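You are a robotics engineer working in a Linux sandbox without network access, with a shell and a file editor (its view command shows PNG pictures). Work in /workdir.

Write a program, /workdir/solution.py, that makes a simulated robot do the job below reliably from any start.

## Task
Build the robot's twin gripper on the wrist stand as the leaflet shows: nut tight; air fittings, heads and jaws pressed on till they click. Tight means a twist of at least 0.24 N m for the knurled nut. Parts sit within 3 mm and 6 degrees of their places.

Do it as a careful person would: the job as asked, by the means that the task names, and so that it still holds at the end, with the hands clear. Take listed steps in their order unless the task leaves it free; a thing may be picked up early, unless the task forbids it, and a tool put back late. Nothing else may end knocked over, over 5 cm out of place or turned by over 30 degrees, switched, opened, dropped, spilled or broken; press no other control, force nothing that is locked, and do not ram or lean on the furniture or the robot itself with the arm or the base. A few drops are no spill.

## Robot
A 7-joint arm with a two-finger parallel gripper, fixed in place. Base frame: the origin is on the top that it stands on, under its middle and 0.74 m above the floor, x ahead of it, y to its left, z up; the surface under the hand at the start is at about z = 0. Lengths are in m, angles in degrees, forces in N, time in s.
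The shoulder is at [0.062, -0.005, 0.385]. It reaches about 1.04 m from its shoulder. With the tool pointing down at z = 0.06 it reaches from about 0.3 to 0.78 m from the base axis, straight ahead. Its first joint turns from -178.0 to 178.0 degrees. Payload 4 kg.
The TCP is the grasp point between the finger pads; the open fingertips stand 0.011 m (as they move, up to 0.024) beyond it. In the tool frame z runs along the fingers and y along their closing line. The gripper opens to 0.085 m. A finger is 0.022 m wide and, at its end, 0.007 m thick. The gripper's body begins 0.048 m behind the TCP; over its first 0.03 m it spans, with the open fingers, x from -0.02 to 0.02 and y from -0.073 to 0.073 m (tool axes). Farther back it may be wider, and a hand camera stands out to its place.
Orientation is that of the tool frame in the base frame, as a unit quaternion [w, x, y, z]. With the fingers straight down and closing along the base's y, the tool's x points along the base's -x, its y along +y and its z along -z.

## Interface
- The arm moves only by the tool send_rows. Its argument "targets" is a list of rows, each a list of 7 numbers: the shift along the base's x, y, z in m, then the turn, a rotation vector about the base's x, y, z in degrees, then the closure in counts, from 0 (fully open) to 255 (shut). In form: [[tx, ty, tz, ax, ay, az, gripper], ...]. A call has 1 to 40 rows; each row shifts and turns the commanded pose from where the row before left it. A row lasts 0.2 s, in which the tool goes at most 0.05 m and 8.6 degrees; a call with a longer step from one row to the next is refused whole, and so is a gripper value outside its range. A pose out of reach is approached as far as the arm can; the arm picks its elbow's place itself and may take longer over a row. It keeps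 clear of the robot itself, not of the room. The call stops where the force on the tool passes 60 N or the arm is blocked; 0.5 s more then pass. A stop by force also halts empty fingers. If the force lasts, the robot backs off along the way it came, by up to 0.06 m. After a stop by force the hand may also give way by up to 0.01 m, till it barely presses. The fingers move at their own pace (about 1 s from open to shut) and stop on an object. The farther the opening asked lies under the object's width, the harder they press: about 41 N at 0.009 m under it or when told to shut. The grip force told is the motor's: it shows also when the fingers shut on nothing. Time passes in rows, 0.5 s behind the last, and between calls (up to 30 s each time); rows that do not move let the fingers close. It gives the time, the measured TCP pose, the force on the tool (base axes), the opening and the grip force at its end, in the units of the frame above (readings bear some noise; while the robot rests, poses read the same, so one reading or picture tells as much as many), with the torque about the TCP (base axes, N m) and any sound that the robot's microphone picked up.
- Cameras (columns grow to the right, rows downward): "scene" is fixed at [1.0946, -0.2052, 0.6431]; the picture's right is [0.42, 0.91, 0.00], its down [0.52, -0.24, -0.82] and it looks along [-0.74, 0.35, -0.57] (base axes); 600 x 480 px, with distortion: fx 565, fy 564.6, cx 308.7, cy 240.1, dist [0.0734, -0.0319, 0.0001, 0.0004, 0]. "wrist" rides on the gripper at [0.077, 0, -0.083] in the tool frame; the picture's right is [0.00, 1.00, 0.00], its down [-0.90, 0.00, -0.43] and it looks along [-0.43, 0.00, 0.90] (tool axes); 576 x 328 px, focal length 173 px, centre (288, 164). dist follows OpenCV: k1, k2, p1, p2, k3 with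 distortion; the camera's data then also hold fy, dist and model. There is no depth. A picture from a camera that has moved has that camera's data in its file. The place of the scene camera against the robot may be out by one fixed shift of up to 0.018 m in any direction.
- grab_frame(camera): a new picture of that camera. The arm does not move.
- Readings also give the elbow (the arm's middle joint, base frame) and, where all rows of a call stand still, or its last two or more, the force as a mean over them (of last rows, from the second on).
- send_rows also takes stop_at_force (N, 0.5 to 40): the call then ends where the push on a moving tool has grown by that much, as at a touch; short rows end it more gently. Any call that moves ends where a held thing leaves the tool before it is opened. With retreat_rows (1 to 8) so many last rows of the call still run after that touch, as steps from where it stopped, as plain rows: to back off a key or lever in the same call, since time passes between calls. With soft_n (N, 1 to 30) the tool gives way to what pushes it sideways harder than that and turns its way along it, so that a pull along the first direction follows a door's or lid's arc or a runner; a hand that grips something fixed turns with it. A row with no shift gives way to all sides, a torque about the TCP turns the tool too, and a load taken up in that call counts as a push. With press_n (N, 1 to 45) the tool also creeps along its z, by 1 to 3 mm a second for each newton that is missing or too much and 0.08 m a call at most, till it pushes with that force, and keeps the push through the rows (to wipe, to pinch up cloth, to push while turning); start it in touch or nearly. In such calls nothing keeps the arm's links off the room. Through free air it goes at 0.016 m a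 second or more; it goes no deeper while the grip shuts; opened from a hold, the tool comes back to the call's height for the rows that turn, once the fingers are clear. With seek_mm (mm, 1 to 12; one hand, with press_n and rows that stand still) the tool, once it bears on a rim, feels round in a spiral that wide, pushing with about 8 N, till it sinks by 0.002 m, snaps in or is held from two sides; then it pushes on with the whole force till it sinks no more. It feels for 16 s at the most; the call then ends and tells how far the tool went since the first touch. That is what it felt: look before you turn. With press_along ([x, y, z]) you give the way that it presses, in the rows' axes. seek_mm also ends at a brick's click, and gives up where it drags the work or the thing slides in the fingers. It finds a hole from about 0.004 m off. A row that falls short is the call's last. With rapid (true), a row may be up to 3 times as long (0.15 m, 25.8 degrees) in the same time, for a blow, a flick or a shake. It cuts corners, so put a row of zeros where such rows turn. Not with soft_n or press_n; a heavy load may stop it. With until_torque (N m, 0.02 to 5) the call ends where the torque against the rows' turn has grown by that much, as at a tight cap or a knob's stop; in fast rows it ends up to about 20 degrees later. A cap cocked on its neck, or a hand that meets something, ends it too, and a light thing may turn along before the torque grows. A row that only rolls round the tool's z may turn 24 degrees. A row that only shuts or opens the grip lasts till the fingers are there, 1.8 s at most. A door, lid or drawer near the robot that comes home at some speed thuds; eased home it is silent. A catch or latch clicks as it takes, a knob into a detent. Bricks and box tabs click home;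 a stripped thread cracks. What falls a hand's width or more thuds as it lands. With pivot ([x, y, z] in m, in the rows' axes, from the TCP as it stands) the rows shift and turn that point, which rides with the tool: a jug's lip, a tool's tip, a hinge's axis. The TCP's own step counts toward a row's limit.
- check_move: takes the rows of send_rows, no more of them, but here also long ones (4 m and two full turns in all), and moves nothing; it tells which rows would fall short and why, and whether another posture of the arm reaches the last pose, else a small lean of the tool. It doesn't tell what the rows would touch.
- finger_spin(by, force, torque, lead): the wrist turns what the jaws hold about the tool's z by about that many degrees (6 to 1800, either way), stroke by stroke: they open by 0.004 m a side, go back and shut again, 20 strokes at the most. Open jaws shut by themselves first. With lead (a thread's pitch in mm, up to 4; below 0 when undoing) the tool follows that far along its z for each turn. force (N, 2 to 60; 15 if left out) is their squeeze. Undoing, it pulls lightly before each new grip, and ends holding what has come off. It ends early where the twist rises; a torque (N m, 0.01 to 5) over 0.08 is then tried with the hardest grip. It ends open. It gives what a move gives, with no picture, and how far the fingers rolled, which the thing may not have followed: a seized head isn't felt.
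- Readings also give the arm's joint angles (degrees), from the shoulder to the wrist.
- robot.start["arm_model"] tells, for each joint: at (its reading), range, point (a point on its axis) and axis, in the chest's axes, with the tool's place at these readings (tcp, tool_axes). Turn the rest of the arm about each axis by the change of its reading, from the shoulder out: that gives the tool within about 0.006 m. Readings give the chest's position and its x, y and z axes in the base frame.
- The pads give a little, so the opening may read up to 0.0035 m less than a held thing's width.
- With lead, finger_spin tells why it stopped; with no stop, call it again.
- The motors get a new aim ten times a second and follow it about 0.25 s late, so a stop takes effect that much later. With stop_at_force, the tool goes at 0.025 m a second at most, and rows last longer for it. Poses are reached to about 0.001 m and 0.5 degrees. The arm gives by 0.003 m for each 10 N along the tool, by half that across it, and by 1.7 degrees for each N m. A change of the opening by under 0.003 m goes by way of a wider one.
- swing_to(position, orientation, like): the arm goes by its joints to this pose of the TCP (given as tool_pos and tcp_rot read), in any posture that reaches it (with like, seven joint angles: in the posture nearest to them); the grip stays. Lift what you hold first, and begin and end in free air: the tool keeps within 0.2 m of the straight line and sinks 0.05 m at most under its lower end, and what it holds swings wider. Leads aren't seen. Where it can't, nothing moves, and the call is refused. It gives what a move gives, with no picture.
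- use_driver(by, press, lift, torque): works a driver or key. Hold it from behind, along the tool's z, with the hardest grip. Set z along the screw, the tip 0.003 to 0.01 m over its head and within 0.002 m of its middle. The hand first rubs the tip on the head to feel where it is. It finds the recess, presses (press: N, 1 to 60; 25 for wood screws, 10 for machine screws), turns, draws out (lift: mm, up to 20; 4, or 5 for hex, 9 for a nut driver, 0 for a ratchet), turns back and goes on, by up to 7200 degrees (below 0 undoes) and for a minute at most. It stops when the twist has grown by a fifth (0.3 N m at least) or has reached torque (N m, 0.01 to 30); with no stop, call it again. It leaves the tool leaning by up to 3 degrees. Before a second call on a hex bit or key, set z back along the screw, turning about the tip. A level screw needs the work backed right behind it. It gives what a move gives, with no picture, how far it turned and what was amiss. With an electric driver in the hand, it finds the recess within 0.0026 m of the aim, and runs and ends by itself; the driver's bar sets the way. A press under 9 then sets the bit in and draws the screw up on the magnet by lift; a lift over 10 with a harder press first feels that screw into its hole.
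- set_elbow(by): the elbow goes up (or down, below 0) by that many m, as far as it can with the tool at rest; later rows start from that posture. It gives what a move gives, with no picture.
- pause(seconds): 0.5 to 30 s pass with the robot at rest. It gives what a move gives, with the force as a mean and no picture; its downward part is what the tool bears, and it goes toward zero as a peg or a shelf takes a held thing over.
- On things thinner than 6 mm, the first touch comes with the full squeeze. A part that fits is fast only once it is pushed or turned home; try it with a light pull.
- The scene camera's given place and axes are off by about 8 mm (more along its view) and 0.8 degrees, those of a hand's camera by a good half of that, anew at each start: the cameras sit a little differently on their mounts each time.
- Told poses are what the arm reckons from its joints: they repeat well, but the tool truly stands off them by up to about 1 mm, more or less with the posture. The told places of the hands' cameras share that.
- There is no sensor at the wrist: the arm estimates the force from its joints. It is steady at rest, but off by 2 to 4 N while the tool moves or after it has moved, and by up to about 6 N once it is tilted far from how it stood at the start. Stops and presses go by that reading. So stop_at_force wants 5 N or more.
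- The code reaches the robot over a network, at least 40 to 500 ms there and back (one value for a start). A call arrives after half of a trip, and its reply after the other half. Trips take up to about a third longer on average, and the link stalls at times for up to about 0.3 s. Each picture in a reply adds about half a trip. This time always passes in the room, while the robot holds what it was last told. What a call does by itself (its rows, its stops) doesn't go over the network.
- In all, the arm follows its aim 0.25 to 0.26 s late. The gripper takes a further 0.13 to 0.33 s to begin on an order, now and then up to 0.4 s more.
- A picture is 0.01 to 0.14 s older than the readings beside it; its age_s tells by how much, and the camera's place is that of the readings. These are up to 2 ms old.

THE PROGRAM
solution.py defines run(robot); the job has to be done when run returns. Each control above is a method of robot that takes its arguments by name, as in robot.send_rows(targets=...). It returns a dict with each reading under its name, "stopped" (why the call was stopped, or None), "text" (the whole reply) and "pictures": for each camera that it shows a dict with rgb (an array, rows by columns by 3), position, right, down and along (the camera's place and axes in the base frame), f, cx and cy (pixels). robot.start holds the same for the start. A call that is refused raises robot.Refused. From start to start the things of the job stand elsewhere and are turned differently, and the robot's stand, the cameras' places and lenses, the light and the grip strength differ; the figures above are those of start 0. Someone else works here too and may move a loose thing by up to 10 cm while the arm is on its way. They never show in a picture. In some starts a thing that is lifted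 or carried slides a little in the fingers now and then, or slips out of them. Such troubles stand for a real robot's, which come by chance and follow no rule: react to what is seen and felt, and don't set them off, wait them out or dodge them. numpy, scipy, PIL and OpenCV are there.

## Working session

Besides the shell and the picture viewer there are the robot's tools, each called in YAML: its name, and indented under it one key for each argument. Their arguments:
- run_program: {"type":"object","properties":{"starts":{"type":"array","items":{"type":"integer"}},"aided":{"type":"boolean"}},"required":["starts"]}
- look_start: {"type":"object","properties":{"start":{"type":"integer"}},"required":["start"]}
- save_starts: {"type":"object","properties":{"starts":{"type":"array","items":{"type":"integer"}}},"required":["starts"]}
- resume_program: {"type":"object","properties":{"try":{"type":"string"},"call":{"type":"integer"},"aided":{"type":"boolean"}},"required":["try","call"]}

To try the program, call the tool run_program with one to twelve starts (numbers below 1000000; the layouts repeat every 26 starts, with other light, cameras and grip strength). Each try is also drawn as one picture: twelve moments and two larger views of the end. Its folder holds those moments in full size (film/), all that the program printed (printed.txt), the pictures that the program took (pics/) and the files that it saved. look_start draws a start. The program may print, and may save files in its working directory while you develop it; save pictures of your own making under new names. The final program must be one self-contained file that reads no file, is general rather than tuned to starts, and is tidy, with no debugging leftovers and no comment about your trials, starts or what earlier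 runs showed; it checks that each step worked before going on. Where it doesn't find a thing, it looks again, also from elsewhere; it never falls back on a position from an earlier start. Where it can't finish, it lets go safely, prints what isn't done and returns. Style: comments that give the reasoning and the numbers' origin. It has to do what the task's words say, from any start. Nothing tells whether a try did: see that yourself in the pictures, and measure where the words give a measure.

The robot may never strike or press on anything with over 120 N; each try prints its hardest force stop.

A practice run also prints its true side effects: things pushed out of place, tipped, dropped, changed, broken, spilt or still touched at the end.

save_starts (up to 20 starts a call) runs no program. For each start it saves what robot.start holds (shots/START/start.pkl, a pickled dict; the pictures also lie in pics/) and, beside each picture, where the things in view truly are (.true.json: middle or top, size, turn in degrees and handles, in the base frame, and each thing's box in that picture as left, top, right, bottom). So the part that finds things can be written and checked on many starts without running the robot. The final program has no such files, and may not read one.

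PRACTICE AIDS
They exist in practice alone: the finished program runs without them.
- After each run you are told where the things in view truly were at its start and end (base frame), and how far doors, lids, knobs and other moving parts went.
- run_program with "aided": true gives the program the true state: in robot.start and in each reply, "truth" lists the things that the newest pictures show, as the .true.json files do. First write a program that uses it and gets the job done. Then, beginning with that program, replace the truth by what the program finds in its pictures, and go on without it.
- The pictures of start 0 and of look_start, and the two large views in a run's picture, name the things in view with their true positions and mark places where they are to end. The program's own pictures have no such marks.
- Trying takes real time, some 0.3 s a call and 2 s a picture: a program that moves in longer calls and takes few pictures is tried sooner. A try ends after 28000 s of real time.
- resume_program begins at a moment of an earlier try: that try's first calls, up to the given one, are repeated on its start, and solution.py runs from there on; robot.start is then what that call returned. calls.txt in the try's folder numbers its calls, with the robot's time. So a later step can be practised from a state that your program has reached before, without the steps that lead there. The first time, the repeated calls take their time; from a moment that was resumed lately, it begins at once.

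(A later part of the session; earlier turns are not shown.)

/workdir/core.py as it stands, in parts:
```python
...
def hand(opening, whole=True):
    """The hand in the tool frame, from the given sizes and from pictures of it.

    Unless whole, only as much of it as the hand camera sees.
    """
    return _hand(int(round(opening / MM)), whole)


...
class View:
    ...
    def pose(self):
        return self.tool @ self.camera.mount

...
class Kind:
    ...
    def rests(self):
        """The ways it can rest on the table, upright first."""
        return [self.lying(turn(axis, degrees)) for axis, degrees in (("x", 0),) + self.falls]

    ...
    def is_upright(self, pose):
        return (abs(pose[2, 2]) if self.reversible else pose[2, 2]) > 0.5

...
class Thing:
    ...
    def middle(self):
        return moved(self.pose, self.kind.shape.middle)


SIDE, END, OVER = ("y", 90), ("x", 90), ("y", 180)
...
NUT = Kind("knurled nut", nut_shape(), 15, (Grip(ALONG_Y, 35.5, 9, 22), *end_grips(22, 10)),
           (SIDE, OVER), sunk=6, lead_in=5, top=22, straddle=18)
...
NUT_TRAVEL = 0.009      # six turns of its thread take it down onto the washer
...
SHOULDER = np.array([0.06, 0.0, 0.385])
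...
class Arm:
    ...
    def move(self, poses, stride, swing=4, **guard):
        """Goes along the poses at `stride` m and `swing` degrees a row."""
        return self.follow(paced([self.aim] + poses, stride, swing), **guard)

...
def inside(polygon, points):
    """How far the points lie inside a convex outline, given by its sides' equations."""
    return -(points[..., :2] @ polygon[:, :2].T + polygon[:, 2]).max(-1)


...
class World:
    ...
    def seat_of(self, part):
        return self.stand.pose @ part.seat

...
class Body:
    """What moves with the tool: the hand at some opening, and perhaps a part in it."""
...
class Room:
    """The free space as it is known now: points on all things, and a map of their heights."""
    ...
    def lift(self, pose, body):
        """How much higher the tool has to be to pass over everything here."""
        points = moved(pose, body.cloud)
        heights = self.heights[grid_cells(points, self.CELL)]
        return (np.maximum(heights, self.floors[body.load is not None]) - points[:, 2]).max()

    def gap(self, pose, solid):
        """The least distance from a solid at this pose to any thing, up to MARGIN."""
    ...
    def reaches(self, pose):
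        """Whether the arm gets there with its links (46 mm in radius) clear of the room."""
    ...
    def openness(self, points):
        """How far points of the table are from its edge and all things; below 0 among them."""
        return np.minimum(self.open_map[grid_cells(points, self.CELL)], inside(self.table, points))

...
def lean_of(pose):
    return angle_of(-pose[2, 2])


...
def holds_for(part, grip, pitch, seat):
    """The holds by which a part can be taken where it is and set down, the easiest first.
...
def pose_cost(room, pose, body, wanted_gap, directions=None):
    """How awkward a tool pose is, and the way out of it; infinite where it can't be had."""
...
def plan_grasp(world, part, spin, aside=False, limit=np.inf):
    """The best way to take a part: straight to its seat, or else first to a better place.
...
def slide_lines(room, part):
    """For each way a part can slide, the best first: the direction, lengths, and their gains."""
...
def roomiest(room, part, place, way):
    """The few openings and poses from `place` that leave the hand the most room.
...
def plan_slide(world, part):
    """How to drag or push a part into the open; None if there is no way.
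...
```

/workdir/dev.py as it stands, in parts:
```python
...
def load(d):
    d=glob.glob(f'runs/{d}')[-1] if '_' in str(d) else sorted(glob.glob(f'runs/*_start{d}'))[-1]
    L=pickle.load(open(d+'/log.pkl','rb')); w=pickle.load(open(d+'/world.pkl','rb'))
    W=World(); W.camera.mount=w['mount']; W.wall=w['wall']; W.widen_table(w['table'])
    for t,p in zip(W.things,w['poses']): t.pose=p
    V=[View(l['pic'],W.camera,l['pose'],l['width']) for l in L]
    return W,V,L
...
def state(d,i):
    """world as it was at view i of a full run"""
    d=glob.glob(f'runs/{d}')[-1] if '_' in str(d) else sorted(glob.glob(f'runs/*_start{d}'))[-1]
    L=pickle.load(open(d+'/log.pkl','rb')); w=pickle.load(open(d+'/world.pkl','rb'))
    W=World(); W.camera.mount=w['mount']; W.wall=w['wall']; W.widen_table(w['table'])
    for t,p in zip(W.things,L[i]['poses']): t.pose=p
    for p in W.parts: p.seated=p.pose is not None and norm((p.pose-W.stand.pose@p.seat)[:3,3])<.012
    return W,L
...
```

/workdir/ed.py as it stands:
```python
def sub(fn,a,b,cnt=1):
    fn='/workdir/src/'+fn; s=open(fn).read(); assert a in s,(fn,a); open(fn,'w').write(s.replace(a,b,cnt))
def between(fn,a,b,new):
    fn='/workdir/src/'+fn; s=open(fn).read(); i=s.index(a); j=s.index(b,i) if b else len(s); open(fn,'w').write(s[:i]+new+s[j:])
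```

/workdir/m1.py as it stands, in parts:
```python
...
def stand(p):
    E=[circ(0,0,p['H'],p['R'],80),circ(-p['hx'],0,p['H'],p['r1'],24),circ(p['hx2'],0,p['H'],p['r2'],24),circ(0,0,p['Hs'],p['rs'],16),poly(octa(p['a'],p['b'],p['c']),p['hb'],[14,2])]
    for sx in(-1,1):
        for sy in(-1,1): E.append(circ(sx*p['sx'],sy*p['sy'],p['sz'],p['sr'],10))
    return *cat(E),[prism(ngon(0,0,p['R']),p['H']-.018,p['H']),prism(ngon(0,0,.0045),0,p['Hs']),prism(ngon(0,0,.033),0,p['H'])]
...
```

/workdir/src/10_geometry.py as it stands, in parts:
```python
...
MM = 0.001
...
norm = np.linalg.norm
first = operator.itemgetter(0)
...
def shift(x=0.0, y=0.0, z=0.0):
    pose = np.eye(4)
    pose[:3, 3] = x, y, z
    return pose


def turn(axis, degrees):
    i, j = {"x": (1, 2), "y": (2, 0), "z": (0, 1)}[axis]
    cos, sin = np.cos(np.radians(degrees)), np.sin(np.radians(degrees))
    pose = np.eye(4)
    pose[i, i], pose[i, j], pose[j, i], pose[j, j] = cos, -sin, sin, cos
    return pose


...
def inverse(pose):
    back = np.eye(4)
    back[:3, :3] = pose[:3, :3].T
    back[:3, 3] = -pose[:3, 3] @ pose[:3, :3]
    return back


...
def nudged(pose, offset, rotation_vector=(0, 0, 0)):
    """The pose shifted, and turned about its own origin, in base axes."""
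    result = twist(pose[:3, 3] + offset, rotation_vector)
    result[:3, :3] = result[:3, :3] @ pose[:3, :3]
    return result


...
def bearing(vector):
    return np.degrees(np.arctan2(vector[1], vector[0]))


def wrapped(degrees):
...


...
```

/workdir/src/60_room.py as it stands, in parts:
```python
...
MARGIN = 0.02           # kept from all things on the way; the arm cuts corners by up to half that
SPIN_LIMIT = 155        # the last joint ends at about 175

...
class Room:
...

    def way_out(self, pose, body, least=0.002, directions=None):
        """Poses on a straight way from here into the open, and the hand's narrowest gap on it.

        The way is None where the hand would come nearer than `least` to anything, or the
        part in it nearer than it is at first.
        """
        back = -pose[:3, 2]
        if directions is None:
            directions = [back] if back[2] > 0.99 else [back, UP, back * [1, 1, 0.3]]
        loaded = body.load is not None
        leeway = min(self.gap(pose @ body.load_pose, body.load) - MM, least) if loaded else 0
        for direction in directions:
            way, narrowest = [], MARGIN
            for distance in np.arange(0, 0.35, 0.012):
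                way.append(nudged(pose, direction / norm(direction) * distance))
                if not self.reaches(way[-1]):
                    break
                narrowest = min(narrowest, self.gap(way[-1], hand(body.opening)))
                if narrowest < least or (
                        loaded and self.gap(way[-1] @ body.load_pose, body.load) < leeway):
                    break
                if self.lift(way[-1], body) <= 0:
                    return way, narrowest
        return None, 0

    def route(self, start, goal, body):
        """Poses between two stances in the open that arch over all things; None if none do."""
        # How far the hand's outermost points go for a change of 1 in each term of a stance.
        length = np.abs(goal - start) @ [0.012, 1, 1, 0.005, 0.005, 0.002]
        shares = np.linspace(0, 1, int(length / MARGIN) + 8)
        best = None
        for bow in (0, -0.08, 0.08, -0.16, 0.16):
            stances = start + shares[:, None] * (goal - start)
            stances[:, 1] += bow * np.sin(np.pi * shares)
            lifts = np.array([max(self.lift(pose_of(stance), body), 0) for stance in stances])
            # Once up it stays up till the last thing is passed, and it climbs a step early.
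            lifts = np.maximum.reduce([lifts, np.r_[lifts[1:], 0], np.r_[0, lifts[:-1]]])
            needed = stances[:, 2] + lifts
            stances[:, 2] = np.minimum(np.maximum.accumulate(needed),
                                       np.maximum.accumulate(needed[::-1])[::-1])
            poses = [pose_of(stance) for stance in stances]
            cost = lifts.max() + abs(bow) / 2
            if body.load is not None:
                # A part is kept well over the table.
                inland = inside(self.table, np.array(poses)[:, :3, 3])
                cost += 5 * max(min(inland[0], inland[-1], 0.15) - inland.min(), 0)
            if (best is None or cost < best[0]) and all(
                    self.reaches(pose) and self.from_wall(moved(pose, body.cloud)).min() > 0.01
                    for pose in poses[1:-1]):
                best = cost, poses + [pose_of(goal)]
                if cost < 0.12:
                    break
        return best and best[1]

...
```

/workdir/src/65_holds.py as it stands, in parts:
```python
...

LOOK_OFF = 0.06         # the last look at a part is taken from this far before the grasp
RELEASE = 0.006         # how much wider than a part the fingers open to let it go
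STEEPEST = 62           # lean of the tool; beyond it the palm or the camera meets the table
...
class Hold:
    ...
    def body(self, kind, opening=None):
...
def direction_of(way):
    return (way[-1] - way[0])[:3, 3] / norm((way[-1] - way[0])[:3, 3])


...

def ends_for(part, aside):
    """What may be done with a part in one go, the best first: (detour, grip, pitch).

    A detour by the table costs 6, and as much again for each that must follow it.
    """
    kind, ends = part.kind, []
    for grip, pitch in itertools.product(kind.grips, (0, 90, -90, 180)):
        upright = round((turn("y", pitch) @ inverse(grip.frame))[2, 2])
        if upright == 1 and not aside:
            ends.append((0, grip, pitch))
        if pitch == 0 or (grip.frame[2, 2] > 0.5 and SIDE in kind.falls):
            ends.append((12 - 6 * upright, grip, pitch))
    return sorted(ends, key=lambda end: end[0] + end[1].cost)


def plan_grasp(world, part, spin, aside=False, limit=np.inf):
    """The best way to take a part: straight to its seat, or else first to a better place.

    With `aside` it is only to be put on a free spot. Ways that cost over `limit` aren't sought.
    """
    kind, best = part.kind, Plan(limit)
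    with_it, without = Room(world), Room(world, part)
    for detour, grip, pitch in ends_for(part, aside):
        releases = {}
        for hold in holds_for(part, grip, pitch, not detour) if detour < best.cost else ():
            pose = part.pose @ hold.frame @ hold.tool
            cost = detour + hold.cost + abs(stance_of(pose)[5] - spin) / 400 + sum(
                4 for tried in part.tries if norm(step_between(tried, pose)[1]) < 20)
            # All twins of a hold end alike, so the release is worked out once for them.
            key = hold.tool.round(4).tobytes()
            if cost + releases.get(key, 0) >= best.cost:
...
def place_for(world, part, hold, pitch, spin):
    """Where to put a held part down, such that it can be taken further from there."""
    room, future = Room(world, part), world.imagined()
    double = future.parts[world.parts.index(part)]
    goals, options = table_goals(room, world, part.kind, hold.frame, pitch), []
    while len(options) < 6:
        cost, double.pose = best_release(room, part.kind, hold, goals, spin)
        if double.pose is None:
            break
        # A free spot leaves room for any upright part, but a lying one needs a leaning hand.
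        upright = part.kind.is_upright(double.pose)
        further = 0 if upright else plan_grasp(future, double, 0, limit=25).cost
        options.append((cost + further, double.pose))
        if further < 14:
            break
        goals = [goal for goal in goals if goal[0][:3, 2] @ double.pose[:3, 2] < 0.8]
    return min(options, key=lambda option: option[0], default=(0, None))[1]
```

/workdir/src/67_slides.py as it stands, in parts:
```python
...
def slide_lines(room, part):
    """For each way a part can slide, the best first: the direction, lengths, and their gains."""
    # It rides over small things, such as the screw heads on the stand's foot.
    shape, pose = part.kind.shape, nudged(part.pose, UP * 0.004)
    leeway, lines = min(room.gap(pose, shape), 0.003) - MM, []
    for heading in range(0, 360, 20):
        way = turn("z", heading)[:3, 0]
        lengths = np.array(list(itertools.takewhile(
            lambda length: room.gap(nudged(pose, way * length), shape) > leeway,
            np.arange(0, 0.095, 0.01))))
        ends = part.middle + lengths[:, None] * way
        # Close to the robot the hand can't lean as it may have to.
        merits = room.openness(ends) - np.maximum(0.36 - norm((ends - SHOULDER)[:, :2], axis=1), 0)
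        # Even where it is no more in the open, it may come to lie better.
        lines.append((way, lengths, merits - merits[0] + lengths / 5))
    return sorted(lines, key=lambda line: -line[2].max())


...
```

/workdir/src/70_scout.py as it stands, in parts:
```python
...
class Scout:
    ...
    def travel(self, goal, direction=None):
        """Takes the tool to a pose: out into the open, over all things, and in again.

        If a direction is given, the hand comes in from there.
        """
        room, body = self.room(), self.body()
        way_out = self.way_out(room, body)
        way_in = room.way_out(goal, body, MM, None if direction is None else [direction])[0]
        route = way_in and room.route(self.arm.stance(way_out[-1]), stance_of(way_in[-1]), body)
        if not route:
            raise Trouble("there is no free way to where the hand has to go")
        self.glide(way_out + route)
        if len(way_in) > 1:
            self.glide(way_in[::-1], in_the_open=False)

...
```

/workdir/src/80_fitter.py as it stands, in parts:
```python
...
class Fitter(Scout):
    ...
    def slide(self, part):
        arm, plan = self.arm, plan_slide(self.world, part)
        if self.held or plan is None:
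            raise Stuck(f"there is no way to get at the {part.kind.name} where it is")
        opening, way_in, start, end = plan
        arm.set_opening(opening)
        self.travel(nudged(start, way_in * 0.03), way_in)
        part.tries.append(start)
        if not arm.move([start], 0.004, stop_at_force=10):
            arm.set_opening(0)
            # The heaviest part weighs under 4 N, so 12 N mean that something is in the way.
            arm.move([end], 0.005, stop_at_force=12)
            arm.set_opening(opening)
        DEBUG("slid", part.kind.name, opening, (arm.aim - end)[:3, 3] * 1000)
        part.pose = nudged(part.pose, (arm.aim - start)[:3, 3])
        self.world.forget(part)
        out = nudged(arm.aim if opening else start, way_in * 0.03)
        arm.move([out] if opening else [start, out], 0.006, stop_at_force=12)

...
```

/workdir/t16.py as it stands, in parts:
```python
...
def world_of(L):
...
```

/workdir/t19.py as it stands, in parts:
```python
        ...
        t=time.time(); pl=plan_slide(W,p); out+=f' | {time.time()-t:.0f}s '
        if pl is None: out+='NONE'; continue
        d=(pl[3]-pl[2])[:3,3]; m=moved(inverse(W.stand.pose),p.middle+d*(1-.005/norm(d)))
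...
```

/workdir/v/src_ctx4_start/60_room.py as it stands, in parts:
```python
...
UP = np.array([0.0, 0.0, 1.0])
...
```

```bash
cd /workdir && export OMP_NUM_THREADS=1 && sed -i "s/out+='NONE'; continue/print(out,'NONE',flush=True); continue/" t19.py && cat > t21.py <<'E'
from t16 import *
import sys
np.set_printoptions(precision=0,suppress=True,linewidth=200)
W,L=state('024_start176',95); w=pickle.load(open(f'runs/{sys.argv[1]}_start176/world.pkl','rb'))
for t,q in zip(W.things,w['poses']): t.pose=q
p=W.parts[9]; S=inverse(W.stand.pose)
with_it,without=Room(W),Room(W,p)
lines=slide_lines(without,p)
print([(round(wrapped(bearing(w)-bearing(W.stand.pose[:,0]))),len(l),round(g.max()*1000)) for w,l,g in lines])
for opening,start in roomiest((with_it,without),p,pinch_round,None):
    back=-start[:3,2]
    print(round(opening*1000),round(lean_of(start)),'back',(S[:3,:3]@back)*100,round(with_it.gap(start,hand(opening))*1000,1),pose_cost(with_it,start,Body(opening),.0003)[0])
    for d in (back,back*[1,1,.3]):
        print('   ',[(round(with_it.gap(nudged(start,d/norm(d)*s),hand(opening))*1000),with_it.reaches(nudged(start,d/norm(d)*s)).real,round(with_it.lift(nudged(start,d/norm(d)*s),Body(opening))*1000)) for s in np.arange(0,.2,.024)])
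E
python t21.py 024 & python t21.py 025 > /tmp/s2.txt; wait; cat /tmp/s2.txt
```

```text
[(-125, 10, 108), (-105, 10, 106), (-145, 10, 99), (-85, 10, 97), (-165, 10, 88), (115, 10, 83), (175, 10, 82), (135, 10, 79), (95, 10, 79), (155, 10, 78), (-65, 1, 0), (-45, 1, 0), (-25, 1, 0), (-5, 1, 0), (15, 1, 0), (35, 1, 0), (55, 1, 0), (75, 2, 0)]
58 69 back [-18. -91.  36.] 2.2 inf
    [(2, 1, 134), (6, 1, 126), (15, 1, 105), (20, 1, 43), (20, 0, 35), (20, 0, 26), (20, 0, 17), (20, 0, 8), (20, 0, 0)]
    [(2, 1, 134), (2, 1, 132), (13, 1, 117), (20, 0, 61), (20, 0, 58), (20, 0, 56), (20, 0, 53), (20, 0, 50), (20, 0, 47)]
56 69 back [ -6. -93.  36.] 1.4 inf
    [(1, 1, 136), (3, 1, 127), (14, 1, 107), (20, 1, 46), (20, 1, 37), (20, 1, 29), (20, 1, 20), (20, 1, 12), (20, 1, 3)]
    [(1, 1, 136), (1, 1, 131), (10, 1, 113), (20, 1, 63), (20, 1, 61), (20, 1, 58), (20, 1, 55), (20, 0, 52), (20, 0, 50)]
59 52 back [-34. -71.  61.] 1.8 inf
    [(2, 1, 134), (7, 1, 119), (11, 0, 94), (13, 0, 66), (20, 0, 13), (20, 0, -2), (20, 0, -17), (20, 0, -31), (20, 0, -46)]
    [(2, 1, 134), (6, 0, 128), (20, 0, 108), (20, 0, 56), (20, 0, 50), (20, 0, 45), (20, 0, 39), (20, 0, 34), (20, 0, 28)]
51 68 back [ -9. -92.  38.] 1.2 inf
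    [(1, 1, 140), (7, 1, 125), (10, 1, 96), (20, 1, 45), (20, 1, 36), (20, 1, 27), (20, 1, 18), (20, 1, 9), (20, 0, 0)]
    [(1, 1, 140), (6, 1, 131), (13, 1, 107), (20, 1, 64), (20, 1, 61), (20, 1, 58), (20, 0, 55), (20, 0, 52), (20, 0, 49)]
59 68 back [-28. -88.  38.] 2.7 inf
    [(3, 1, 133), (7, 0, 124), (11, 0, 104), (20, 0, 39), (20, 0, 30), (20, 0, 21), (20, 0, 12), (20, 0, 2), (20, 0, -7)]
    [(3, 1, 133), (3, 0, 130), (18, 0, 112), (20, 0, 58), (20, 0, 55), (20, 0, 52), (20, 0, 49), (20, 0, 46), (20, 0, 43)]
[(115, 10, 106), (135, 10, 105), (95, 10, 101), (155, 10, 93), (175, 10, 85), (-165, 10, 79), (-125, 10, 74), (-145, 10, 73), (-105, 10, 73), (-85, 5, 8), (75, 2, 7), (-65, 2, 0), (-45, 1, 0), (-25, 1, 0), (-5, 1, 0), (15, 1, 0), (35, 1, 0), (55, 1, 0)]
56 45 back [-0. 70. 71.] 1.1 inf
    [(1, 1, 136), (6, 0, 119), (6, 0, 91), (0, 0, 66), (-5, 0, 75), (-9, 0, 88), (-14, 0, 101), (-17, 0, 115), (-29, 0, 111)]
    [(1, 1, 136), (3, 0, 129), (-10, 0, 99), (-20, 0, 123), (-34, 0, 156), (-40, 0, 193), (-40, 0, 212), (-54, 0, 217), (-77, 0, 210)]
55 43 back [-1. 68. 74.] 0.9 inf
    [(1, 1, 136), (4, 0, 119), (9, 0, 90), (14, 0, 58), (20, 0, 6), (20, 0, 7), (17, 0, 8), (0, 0, 7), (-16, 0, 19)]
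    [(1, 1, 136), (6, 0, 126), (3, 0, 99), (-10, 0, 58), (-20, 0, 74), (-32, 0, 94), (-41, 0, 124), (-45, 0, 155), (-68, 0, 169)]
55 42 back [ 1. 67. 74.] 1.0 inf
    [(1, 1, 136), (3, 1, 119), (8, 1, 90), (7, 0, 61), (3, 0, 54), (-1, 0, 64), (-5, 0, 76), (-8, 0, 87), (-14, 0, 89)]
    [(1, 1, 136), (6, 1, 126), (-6, 0, 99), (-17, 0, 106), (-21, 0, 140), (-28, 0, 179), (-40, 0, 198), (-43, 0, 204), (-65, 0, 197)]
55 43 back [-3. 68. 73.] 1.0 inf
    [(1, 1, 136), (4, 0, 119), (8, 0, 90), (5, 0, 59), (0, 0, 64), (-5, 0, 76), (-8, 0, 88), (-13, 0, 103), (-19, 0, 100)]
    [(1, 1, 136), (6, 0, 126), (-7, 0, 99), (-16, 0, 115), (-23, 0, 153), (-35, 0, 184), (-42, 0, 204), (-48, 0, 209), (-71, 0, 202)]
```

```bash
cd /workdir && export OMP_NUM_THREADS=1 && python - <<'E'
from ed import *
between('60_room.py','    def way_out(self','    def route(','''    def way_out(self, pose, body, least=0.002, directions=None):
        """Poses on a way from here into the open, and the hand's narrowest gap on it.

        The way is straight, or else bends upward after LOOK_OFF. It is None where the hand
        would come nearer than `least` to anything, or the part in it nearer than it is at first.
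        """
        back = -pose[:3, 2]
        if directions is None:
            directions = [back] if back[2] > 0.99 else [back, UP, back * [1, 1, 0.3]]
        loaded = body.load is not None
        leeway = min(self.gap(pose @ body.load_pose, body.load) - MM, least) if loaded else 0
        ways = [(direction / norm(direction), np.inf) for direction in directions]
        for direction, straight in ways + [(one, LOOK_OFF) for one, _ in ways if one[2] < 0.99]:
            way, narrowest = [], MARGIN
            for distance in np.arange(0, 0.35, 0.012):
                ahead = nudged(pose, direction * min(distance, straight)
                               + UP * max(distance - straight, 0))
                if not self.reaches(ahead):
                    break
                narrowest = min(narrowest, self.gap(ahead, hand(body.opening)))
                if narrowest < least or (
                        loaded and self.gap(ahead @ body.load_pose, body.load) < leeway):
                    break
                way.append(ahead)
                if self.lift(ahead, body) <= 0:
                    return way, narrowest
            if not way:
                break
        return None, 0

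''')
sub('60_room.py','SPIN_LIMIT = 155 ','LOOK_OFF = 0.06         # the last look at a part is taken from this far before the grasp\nSPIN_LIMIT = 155 ')
sub('65_holds.py','LOOK_OFF = 0.06         # the last look at a part is taken from this far before the grasp\n','')
sub('65_holds.py','''    return (way[-1] - way[0])[:3, 3] / norm((way[-1] - way[0])[:3, 3])''','''    step = (way[1] - way[0])[:3, 3] if len(way) > 1 else UP
    return step / norm(step)''')
sub('70_scout.py','None if direction is None else [direction])[0]','None if direction is None else [direction, UP])[0]')
sub('80_fitter.py','nudged(start, way_in * 0.03), way_in)','nudged(start, way_in * LOOK_OFF), way_in)')
sub('80_fitter.py','''        if not arm.move([start], 0.004, stop_at_force=10):''','''        if not arm.move([start], 0.005, stop_at_force=10):''')
E
./build.sh src/t_full.py; (timeout 570 python t19.py 1 > /tmp/s1.txt 2>&1 & timeout 570 python t19.py 2 > /tmp/s2.txt 2>&1 & wait); cat /tmp/s1.txt /tmp/s2.txt
```

```text
176 | 16s lean 68 w51 to [ -98. -100.]
176 | 132s  NONE
L17 9.2 [-54. -13.] r0.35 | 103s  NONE
L18 9.3 [-146. -118.] r0.09 | 7s lean 35 w41 to [-204.  -49.]
L23 8.0 [-94. -55.] r0.40 | 8s lean 51 w62 to [-146. -129.]
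L6 10.2 [60. 28.] r0.48 | 182s  NONE
L13 9.1 [49. -0.] r0.42 | 77s lean 67 w0 to [46. 19.]
L7 8.3 [-160.   -6.] r0.27 | 11s lean 63 w73 to [-175.   83.]
L6 7.1 [195. -24.] r0.58 | 3s lean 0 w83 to [269. -76.]
L2 10.1 [-91. -56.] r0.24 | 8s lean 48 w60 to [ -46. -133.]
L8 7.3 [-132.   30.] r0.34 | 9s lean 23 w82 to [-148.  118.]
L5 8.1 [-140.  -18.] r0.30 | 5s lean 63 w69 to [-156.   71.]
L9 5.0 [-62.   3.] r0.59 | 95s  NONE
L15 7.3 [145. -16.] r0.54 | 7s lean 76 w84 to [229. -47.]
L25 0.1 [-46. -14.] r0.58 | 3s lean 22 w40 to [-91.  64.]
L16 7.0 [-123.   13.] r0.65 | 4s lean 14 w61 to [-213.   20.]
L12 7.1 [-124.   -7.] r0.32 | 3s lean 35 w79 to [-138.   72.]
L17 10.1 [-89. -21.] r0.32 | 12s lean 52 w56 to [-89. -61.]
L11 4.1 [-112.  -12.] r0.26 | 10s lean 65 w37 to [-97.  77.]
L14 8.1 [-166.  -24.] r0.62 | 4s lean 72 w84 to [-239.  -75.]
L12 7.1 [125. -46.] r0.56 | 22s lean 54 w0 to [209. -77.]
L3 8.1 [-142.   84.] r0.21 | 3s lean 50 w73 to [-137.  114.]
L4 10.2 [-61.  -1.] r0.36 | 42s lean 66 w0 to [-67.  18.]
L11 8.1 [-42.  90.] r0.38 | 3s lean 18 w82 to [-127.  120.]
L25 9.2 [-4. 46.] r0.52 | 19s lean 34 w59 to [-73. 104.]
L23 1.0 [37. 12.] r0.50 | 6s  NONE
L9 8.0 [-139.  -22.] r0.67 | 6s lean 11 w75 to [-101. -103.]
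```

resume_program:
  try: "024_start176"
  call: 482
  aided: true

```text
start 176: the program ran to its end; ended at 1497 s after 280 calls; force stops 0; side effects: none; picture: runs/026_start176/film.png
truly, at the start (base frame, m): thick dowel middle [0.561, -0.124, 0.016], turned 115.0 degrees; thin dowel middle [0.505, 0.142, 0.016], turned -121.0 degrees; carrier bar middle [0.773, 0.531, 0.011], turned -102.0 degrees; thick washer middle [0.404, 0.17, 0.005], turned 24.0 degrees; knurled nut middle [0.613, 0.342, 0.011], turned 143.0 degrees; air fitting middle [0.462, 0.328, 0.019], turned -3.0 degrees; air fitting middle [0.645, 0.207, 0.019], turned 28.0 degrees; blue gripper head middle [0.578, 0.398, 0.028], turned -52.0 degrees; black vee jaw middle [0.653, 0.378, 0.022], turned 145.0 degrees; black vee jaw middle [0.745, 0.306, 0.022], turned 53.0 degrees; orange gripper head middle [0.2, 0.148, 0.028], turned 129.0 degrees; white vee jaw middle [0.468, 0.116, 0.022], turned 117.0 degrees; white vee jaw middle [0.37, 0.3, 0.022], turned 170.0 degrees; dowel holder middle [0.41, -0.014, 0.008], turned -135.0 degrees; leaflet middle [0.742, 0.055, 0.133], turned -130.0 degrees
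truly, at the end (base frame, m): carrier bar middle [0.527, 0.251, 0.071], turned -135.0 degrees; thick washer middle [0.527, 0.252, 0.077], turned 41.0 degrees; knurled nut middle [0.527, 0.251, 0.093], turned 114.0 degrees; air fitting middle [0.607, 0.332, 0.081], turned -7.0 degrees; blue gripper head middle [0.576, 0.301, 0.1], turned -135.0 degrees; black vee jaw middle [0.46, 0.42, 0.009], turned 160.0 degrees; black vee jaw middle [0.745, 0.306, 0.022], turned 53.0 degrees; orange gripper head middle [0.479, 0.202, 0.101], turned 46.0 degrees; white vee jaw middle [0.37, 0.3, 0.022], turned 170.0 degrees; dowel holder middle [0.41, -0.014, 0.008], turned -135.0 degrees
Trying again: the black vee jaw was hemmed in.
Trying again: the black vee jaw slipped out of the fingers.
Trying again: the black vee jaw slipped out of the fingers.
FAIL Stuck("the black vee jaw couldn't be fitted")
calls 762 t 1497 cpu 66 seated 9 catches 4 unheard 0
```

```bash
cd /workdir && cut -c1-200 runs/026_start176/log.txt | grep -v "push \|height\|seat v" | head -40
```

```text
[482 0s] STEP black vee jaw cpu 1
[493 1113s] slid black vee jaw 0.051230308735315526 [0. 0. 0.]
[494 1115s] PRINT Trying again: the black vee jaw was hemmed in.
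[512 1142s] recovered v3 black vee jaw 0 (array([507. , 380.1,   9. ]), 'up', [-0.0, 1.0, -0.0], 'flat', np.True_, 'err', (array([-0.2,  1.3,  0. ]), -1.5)) cpu 38
[519 1158s] confirm v4 black vee jaw [507.  380.1   9. ] moved [ 0.6 -0.4  0. ] err (array([0.2, 1. , 0. ]), -0.7) cost 12.9 lean 5 spin 95 seat False w44 off0 pitch 0
[522 1164s] closed 44.0 None F [-1.7  0.3 -1.4]
[523 1164s] grasped v5 [ 0.1  0.1 -1. ] 0.64 err (array([ 0.1, -0.3, -0.2]), -0.5)
[526 1168s] held v6 [ 0.2  0.2 -0.1] 0.64  [ 0.6  0.6 -0.6] 0.69 err (array([0.1, 0.1, 0.2]), -0.1)
[528 1172s]   * send_rows {'stop_at_force': 8} stopped in row 12: the force on the tool changed by as much as was asked; the commanded pose now lies on the row's line, as far along as the tool got Non
[535 1183s] confirm v7 black vee jaw [445.9 403.2   9. ] moved [ 0.6 -0.5  0. ] err (array([ 0.4, -0.4,  0. ]), 0.5) cost 12.7 lean 0 spin 4 seat False w28 off0 pitch 90
[538 1189s] closed 28.0 None F [-2.3  0.4 -0.9]
[539 1189s] grasped v8 [0.  0.1 0.5] 0.68 err (array([ 0.3,  0.6, -0.1]), -0.4)
[542 1192s] held v9 [0.1 0.1 0.1] 0.71  [ 1.6  1.  -1.1] 0.8 err (array([-0.1, -0.4, -0.7]), 0.2)
[544 1197s]   * send_rows {'stop_at_force': 8} stopped in row 12: the force on the tool changed by as much as was asked; the commanded pose now lies on the row's line, as far along as the tool got Non
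[550 1203s] confirm v10 black vee jaw [449. 401.   9.] moved [0.8 0.3 0. ] err (array([ 0.7, -0.7,  0. ]), 0.4) cost 12.5 lean 0 spin 13 seat False w28 off0 pitch 90
[553 1209s] closed 28.0 None F [-1.2 -1.2 -1.7]
[554 1209s] grasped v11 [ 0.1 -0.5  0.4] 0.7 err (array([-0.2, -0.1, -0.1]), 0.2)
[557 1212s] held v12 [0.2 0.1 0. ] 0.68  [ 0.8  0.5 -0.6] 0.77 err (array([-0.6, -0.4, -1. ]), -0.3)
[559 1216s]   * send_rows {'stop_at_force': 8} stopped in row 12: the force on the tool changed by as much as was asked; the commanded pose now lies on the row's line, as far along as the tool got Non
[565 1222s] confirm v13 black vee jaw [449. 401.   9.] moved [1.  0.7 0. ] err (array([-0.1, -0.2,  0. ]), 0.2) cost 12.5 lean 0 spin 13 seat False w28 off0 pitch 90
[568 1228s] closed 28.0 None F [-0.3  0.7 -1.5]
[569 1228s] grasped v14 [0.  0.  0.5] 0.7 err (array([-0.1, -0.2, -0.1]), 0.3)
[572 1231s] held v15 [0.1 0.2 0.1] 0.69  [ 1.5  0.9 -1.3] 0.8 err (array([-0.5,  0.4, -0.2]), 0.3)
[574 1235s]   * send_rows {'stop_at_force': 8} stopped in row 11: the force on the tool changed by as much as was asked; the commanded pose now lies on the row's line, as far along as the tool got Non
[580 1242s] confirm v16 black vee jaw [449. 401.   9.] moved [0.8 0.7 0. ] err (array([-0.2, -0.3,  0. ]), -0.0) cost 12.5 lean 0 spin 13 seat False w28 off0 pitch 90
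[583 1247s] closed 28.0 None F [-1.   0.5 -1.5]
[584 1247s] grasped v17 [0.  0.2 0.2] 0.68 err (array([-0.3, -0.4, -0. ]), -0.1)
[587 1250s] held v18 [0.1 0.2 0.1] 0.75  [ 0.7  0.5 -0.3] 0.79 err (array([ 0.3, -0.4, -0.2]), -0.1)
[589 1255s]   * send_rows {'stop_at_force': 8} stopped in row 12: the force on the tool changed by as much as was asked; the commanded pose now lies on the row's line, as far along as the tool got Non
[595 1260s] confirm v19 black vee jaw [449. 401.   9.] moved [0.8 0.8 0. ] err (array([-0.1, -0.3,  0. ]), -0.4) cost 12.5 lean 0 spin 13 seat False w28 off0 pitch 90
[598 1267s] closed 28.0 None F [-0.9  0.1 -1.8]
[599 1267s] grasped v20 [0.1 0.4 0.5] 0.75 err (array([-0.2, -0.6, -0.2]), 0.0)
[602 1270s] held v21 [ 0.1  0.1 -0. ] 0.79  [ 0.4  0.1 -0.4] 0.8 err (array([ 0.2,  0.1, -0.5]), 0.0)
[604 1274s]   * send_rows {'stop_at_force': 8} stopped in row 12: the force on the tool changed by as much as was asked; the commanded pose now lies on the row's line, as far along as the tool got Non
[610 1280s] confirm v22 black vee jaw [449. 401.   9.] moved [0.9 0.2 0. ] err (array([-0.2, -0.7,  0. ]), 0.3) cost 12.5 lean 0 spin 13 seat False w28 off0 pitch 90
[613 1286s] closed 28.0 None F [-1.8  0.8 -2.1]
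[614 1286s] grasped v23 [0.2 0.2 1. ] 0.72 err (array([-0.2,  0.1, -0.3]), 0.7)
[616 1289s] PRINT Trying again: the black vee jaw slipped out of the fingers.
[630 1310s] recovered v27 black vee jaw 0 (array([450.3, 400.7,   9. ]), 'up', [-0.0, 1.0, -0.0], 'flat', np.True_, 'err', (array([ 0.4, -0.3,  0. ]), -0.3)) cpu 51
[637 1324s] confirm v28 black vee jaw [450.3 400.7   9. ] moved [0.5 0.1 0. ] err (array([ 0.7, -0.2,  0. ]), 0.1) cost 12.7 lean 0 spin 13 seat False w28 off0 pitch 90
```

```bash
cd /workdir && export OMP_NUM_THREADS=1 && cat > t21.py <<'E'
from t16 import *
np.set_printoptions(precision=1,suppress=True,linewidth=200)
W,L=state('026_start176',13); p=W.parts[9]; print(p.pose[:3]*100)
ends0=core.ends_for
for e in ends0(p,False):
    if e[0]>6: continue
    core.ends_for=lambda part,aside:[e]
    t=time.time(); pl=plan_grasp(W,p,0); hs=holds_for(p,e[1],e[2],not e[0])
    print(e[0],e[1].width,e[1].frame[0,3],e[2],len(hs),hs and round(hs[0].cost,1),round(pl.cost,1),pl.hold and (round(pl.hold.cost,1),round(lean_of(p.pose@pl.hold.frame@pl.hold.tool))),round(time.time()-t,1))
E
python t21.py
```

```text
[[-86.6  -0.   50.   44.9]
 [ 50.   -0.   86.6  40.1]
 [ -0.  100.    0.    0.9]]
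0 28 0.0 0 20 5.4 inf None 0.0
0 18 0.0 0 0 [] inf None 0.0
0 18 -0.012 0 0 [] inf None 0.0
0 18 0.012 0 0 [] inf None 0.0
6 28 0.0 0 68 3.4 inf None 0.0
6 18 0.0 0 0 [] inf None 0.0
6 18 -0.012 0 0 [] inf None 0.0
6 18 0.012 0 0 [] inf None 0.0
```

```bash
cd /workdir && export OMP_NUM_THREADS=1 && python - <<'E'
from ed import *
between('65_holds.py','def ends_for(','def plan_grasp(','''def ends_for(part, aside, onward):
    """What may be done with a part in one go, the best first: (detour, grip, pitch).

    A detour by the table costs 6, and as much again for each that must follow it. One that
    leaves the part no more upright costs more with each attempt, and with `onward` is left out.
    """
    kind, ends = part.kind, []
    now = 1 if kind.is_upright(part.pose) else round(part.pose[2, 2])
    for grip, pitch in itertools.product(kind.grips, (0, 90, -90, 180)):
        upright = round((turn("y", pitch) @ inverse(grip.frame))[2, 2])
        if upright == 1 and not aside:
            ends.append((0, grip, pitch))
        if ((pitch == 0 or (grip.frame[2, 2] > 0.5 and SIDE in kind.falls))
                and (upright > now or not onward)):
            idling = 2 * max(part.attempts - 1, 0) * (upright <= now)
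            ends.append((12 - 6 * upright + idling, grip, pitch))
    return sorted(ends, key=lambda end: end[0] + end[1].cost)


''')
sub('65_holds.py','def plan_grasp(world, part, spin, aside=False, limit=np.inf):','def plan_grasp(world, part, spin, aside=False, limit=np.inf, onward=False):')
sub('65_holds.py','in ends_for(part, aside):','in ends_for(part, aside, onward):')
sub('65_holds.py','plan_grasp(future, double, 0, limit=25).cost','plan_grasp(future, double, 0, limit=25, onward=True).cost')
sub('65_holds.py','''        if further < 14:
            break''','''        if further < 12:
            break''')
E
./build.sh src/t_full.py; cat > t22.py <<'E'
# ideal-world rehearsal: how many set-downs from a random fallen pose to the seat
from t16 import *
import sys
rng=np.random.default_rng(int(sys.argv[1])); T0=time.time()
while time.time()-T0<float(sys.argv[2]):
    L=rng.integers(26); W=world_of(L); i=rng.choice([0,1,3,4,5,6,7,8,9,11])
    for p in W.parts[:i]:
        p.pose=W.seat_of(p) if p.kind is not NUT else nudged(W.seat_of(p),-UP*NUT_TRAVEL); p.seated=p.done=True
    p=W.parts[i]; rests=p.kind.rests(); k=rng.integers(1,len(rests))
    xy=rng.uniform([-.35,-.3],[.35,.3]); pose=W.stand.pose@shift(*xy)@turn('z',rng.uniform(0,360))@rests[k]
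    room=Room(W,p)
    if room.gap(pose,p.kind.shape)<0.002 or inside(W.table,pose[:3,3])<.03 or norm(pose[:2,3]-SHOULDER[:2])<.17: continue
    p.pose=pose; out=f'L{L} {i}.{k} {(xy*1000).round()} r{norm(p.middle[:2]-SHOULDER[:2]):.2f}'; t=time.time(); p.attempts=1
    for n in range(8):
        p.attempts+=1; pl=plan_grasp(W,p,0)
        if pl.hold is None:
            s=plan_slide(W,p)
            if s is None: out+=' STUCK'; break
            p.pose=nudged(p.pose,(s[3]-s[2])[:3,3]); out+=' slide'; continue
        out+=f' {pl.cost:.0f}'
        if pl.to_seat: break
        g=place_for(W,p,pl.hold,pl.pitch,0)
        if g is None: out+=' NOPLACE'; break
        p.pose=g; out+='uls'[1-round(g[2,2])] if not p.kind.is_upright(g) else 'u'
    else: out+=' LOOP'
    print(out,f'{time.time()-t:.0f}s',flush=True)
E
(timeout 575 python t22.py 1 500 > /tmp/s1.txt 2>&1 & timeout 575 python t22.py 2 500 > /tmp/s2.txt 2>&1 & wait); cat /tmp/s1.txt /tmp/s2.txt | wc -l;  cat /tmp/s1.txt /tmp/s2.txt | awk '{n=gsub(/[0-9][uls] /,"&"); if (n>2 || /STUCK|LOOP|NOPL|slide|Error/) print}'
```

```text
470
L12 6.2 [-249.  269.] r0.37 STUCK 15s
L11 8.1 [ -33. -220.] r0.26 slide 29l 20u 2 9s
L24 7.1 [-156.   30.] r0.32 slide 28l 20u 2 10s
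L11 11.1 [-103.   26.] r0.29 slide 16l 10u 1 23s
L0 5.1 [100.  37.] r0.54 slide 10u 1 10s
L14 6.2 [-81.   2.] r0.54 slide 17l 10u 1 47s
L0 7.3 [-104.  -69.] r0.31 slide 15l 7 13s
L2 11.3 [304. 276.] r0.75 slide 15l 6 7s
L22 7.1 [ 40. 161.] r0.46 slide 29l 21u 2 8s
L18 8.3 [ 99. -66.] r0.32 slide 16l 7 10s
L5 7.3 [285. 222.] r0.78 slide slide slide slide slide slide slide slide LOOP 23s
L20 7.1 [-336.  200.] r0.91 slide slide slide slide 21u 2 9s
L1 7.1 [-246. -174.] r0.21 slide slide 30l 20u 2 8s
L1 7.1 [-221.  -26.] r0.31 slide 29l 20u 2 8s
L12 8.1 [ 311. -273.] r0.78 slide slide slide slide slide slide slide slide LOOP 25s
L8 5.1 [-329.  -25.] r0.22 slide 7 3s
L22 8.3 [134.  13.] r0.49 slide 17l 10u 2 19s
L14 7.1 [194. 280.] r0.39 slide slide 20u 2 17s
L17 7.3 [-108.   -2.] r0.31 slide 22s 15l 7 14s
L12 7.1 [129. -84.] r0.57 slide 20u 2 7s
L9 11.3 [-157.   40.] r0.67 22s 16l 10u 1 4s
L20 6.1 [-294.  290.] r0.92 STUCK 7s
L13 11.3 [-159.    0.] r0.28 22s 16l 12u 1 4s
L2 3.1 [-257.  -25.] r0.22 slide 11u 2 6s
L14 8.2 [-346.  150.] r0.82 slide slide slide slide slide slide slide slide LOOP 24s
```

```bash
cd /workdir && export OMP_NUM_THREADS=1 && python - <<'E'
from ed import *
sub('67_slides.py','''        # Close to the robot the hand can't lean as it may have to.
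        merits = room.openness(ends) - np.maximum(0.36 - norm((ends - SHOULDER)[:, :2], axis=1), 0)
''','''        # Only in the middle of its reach can the hand lean every way that it may have to.
        reach = norm((ends - SHOULDER)[:, :2], axis=1)
        merits = np.minimum(room.openness(ends), 0.06) - np.abs(reach - np.clip(reach, 0.36, 0.6))
''')
E
./build.sh src/t_full.py; echo '{"cap":4000,"drop":0.35,"notight":0}' > cfg.json
```

```text
(no output)
```

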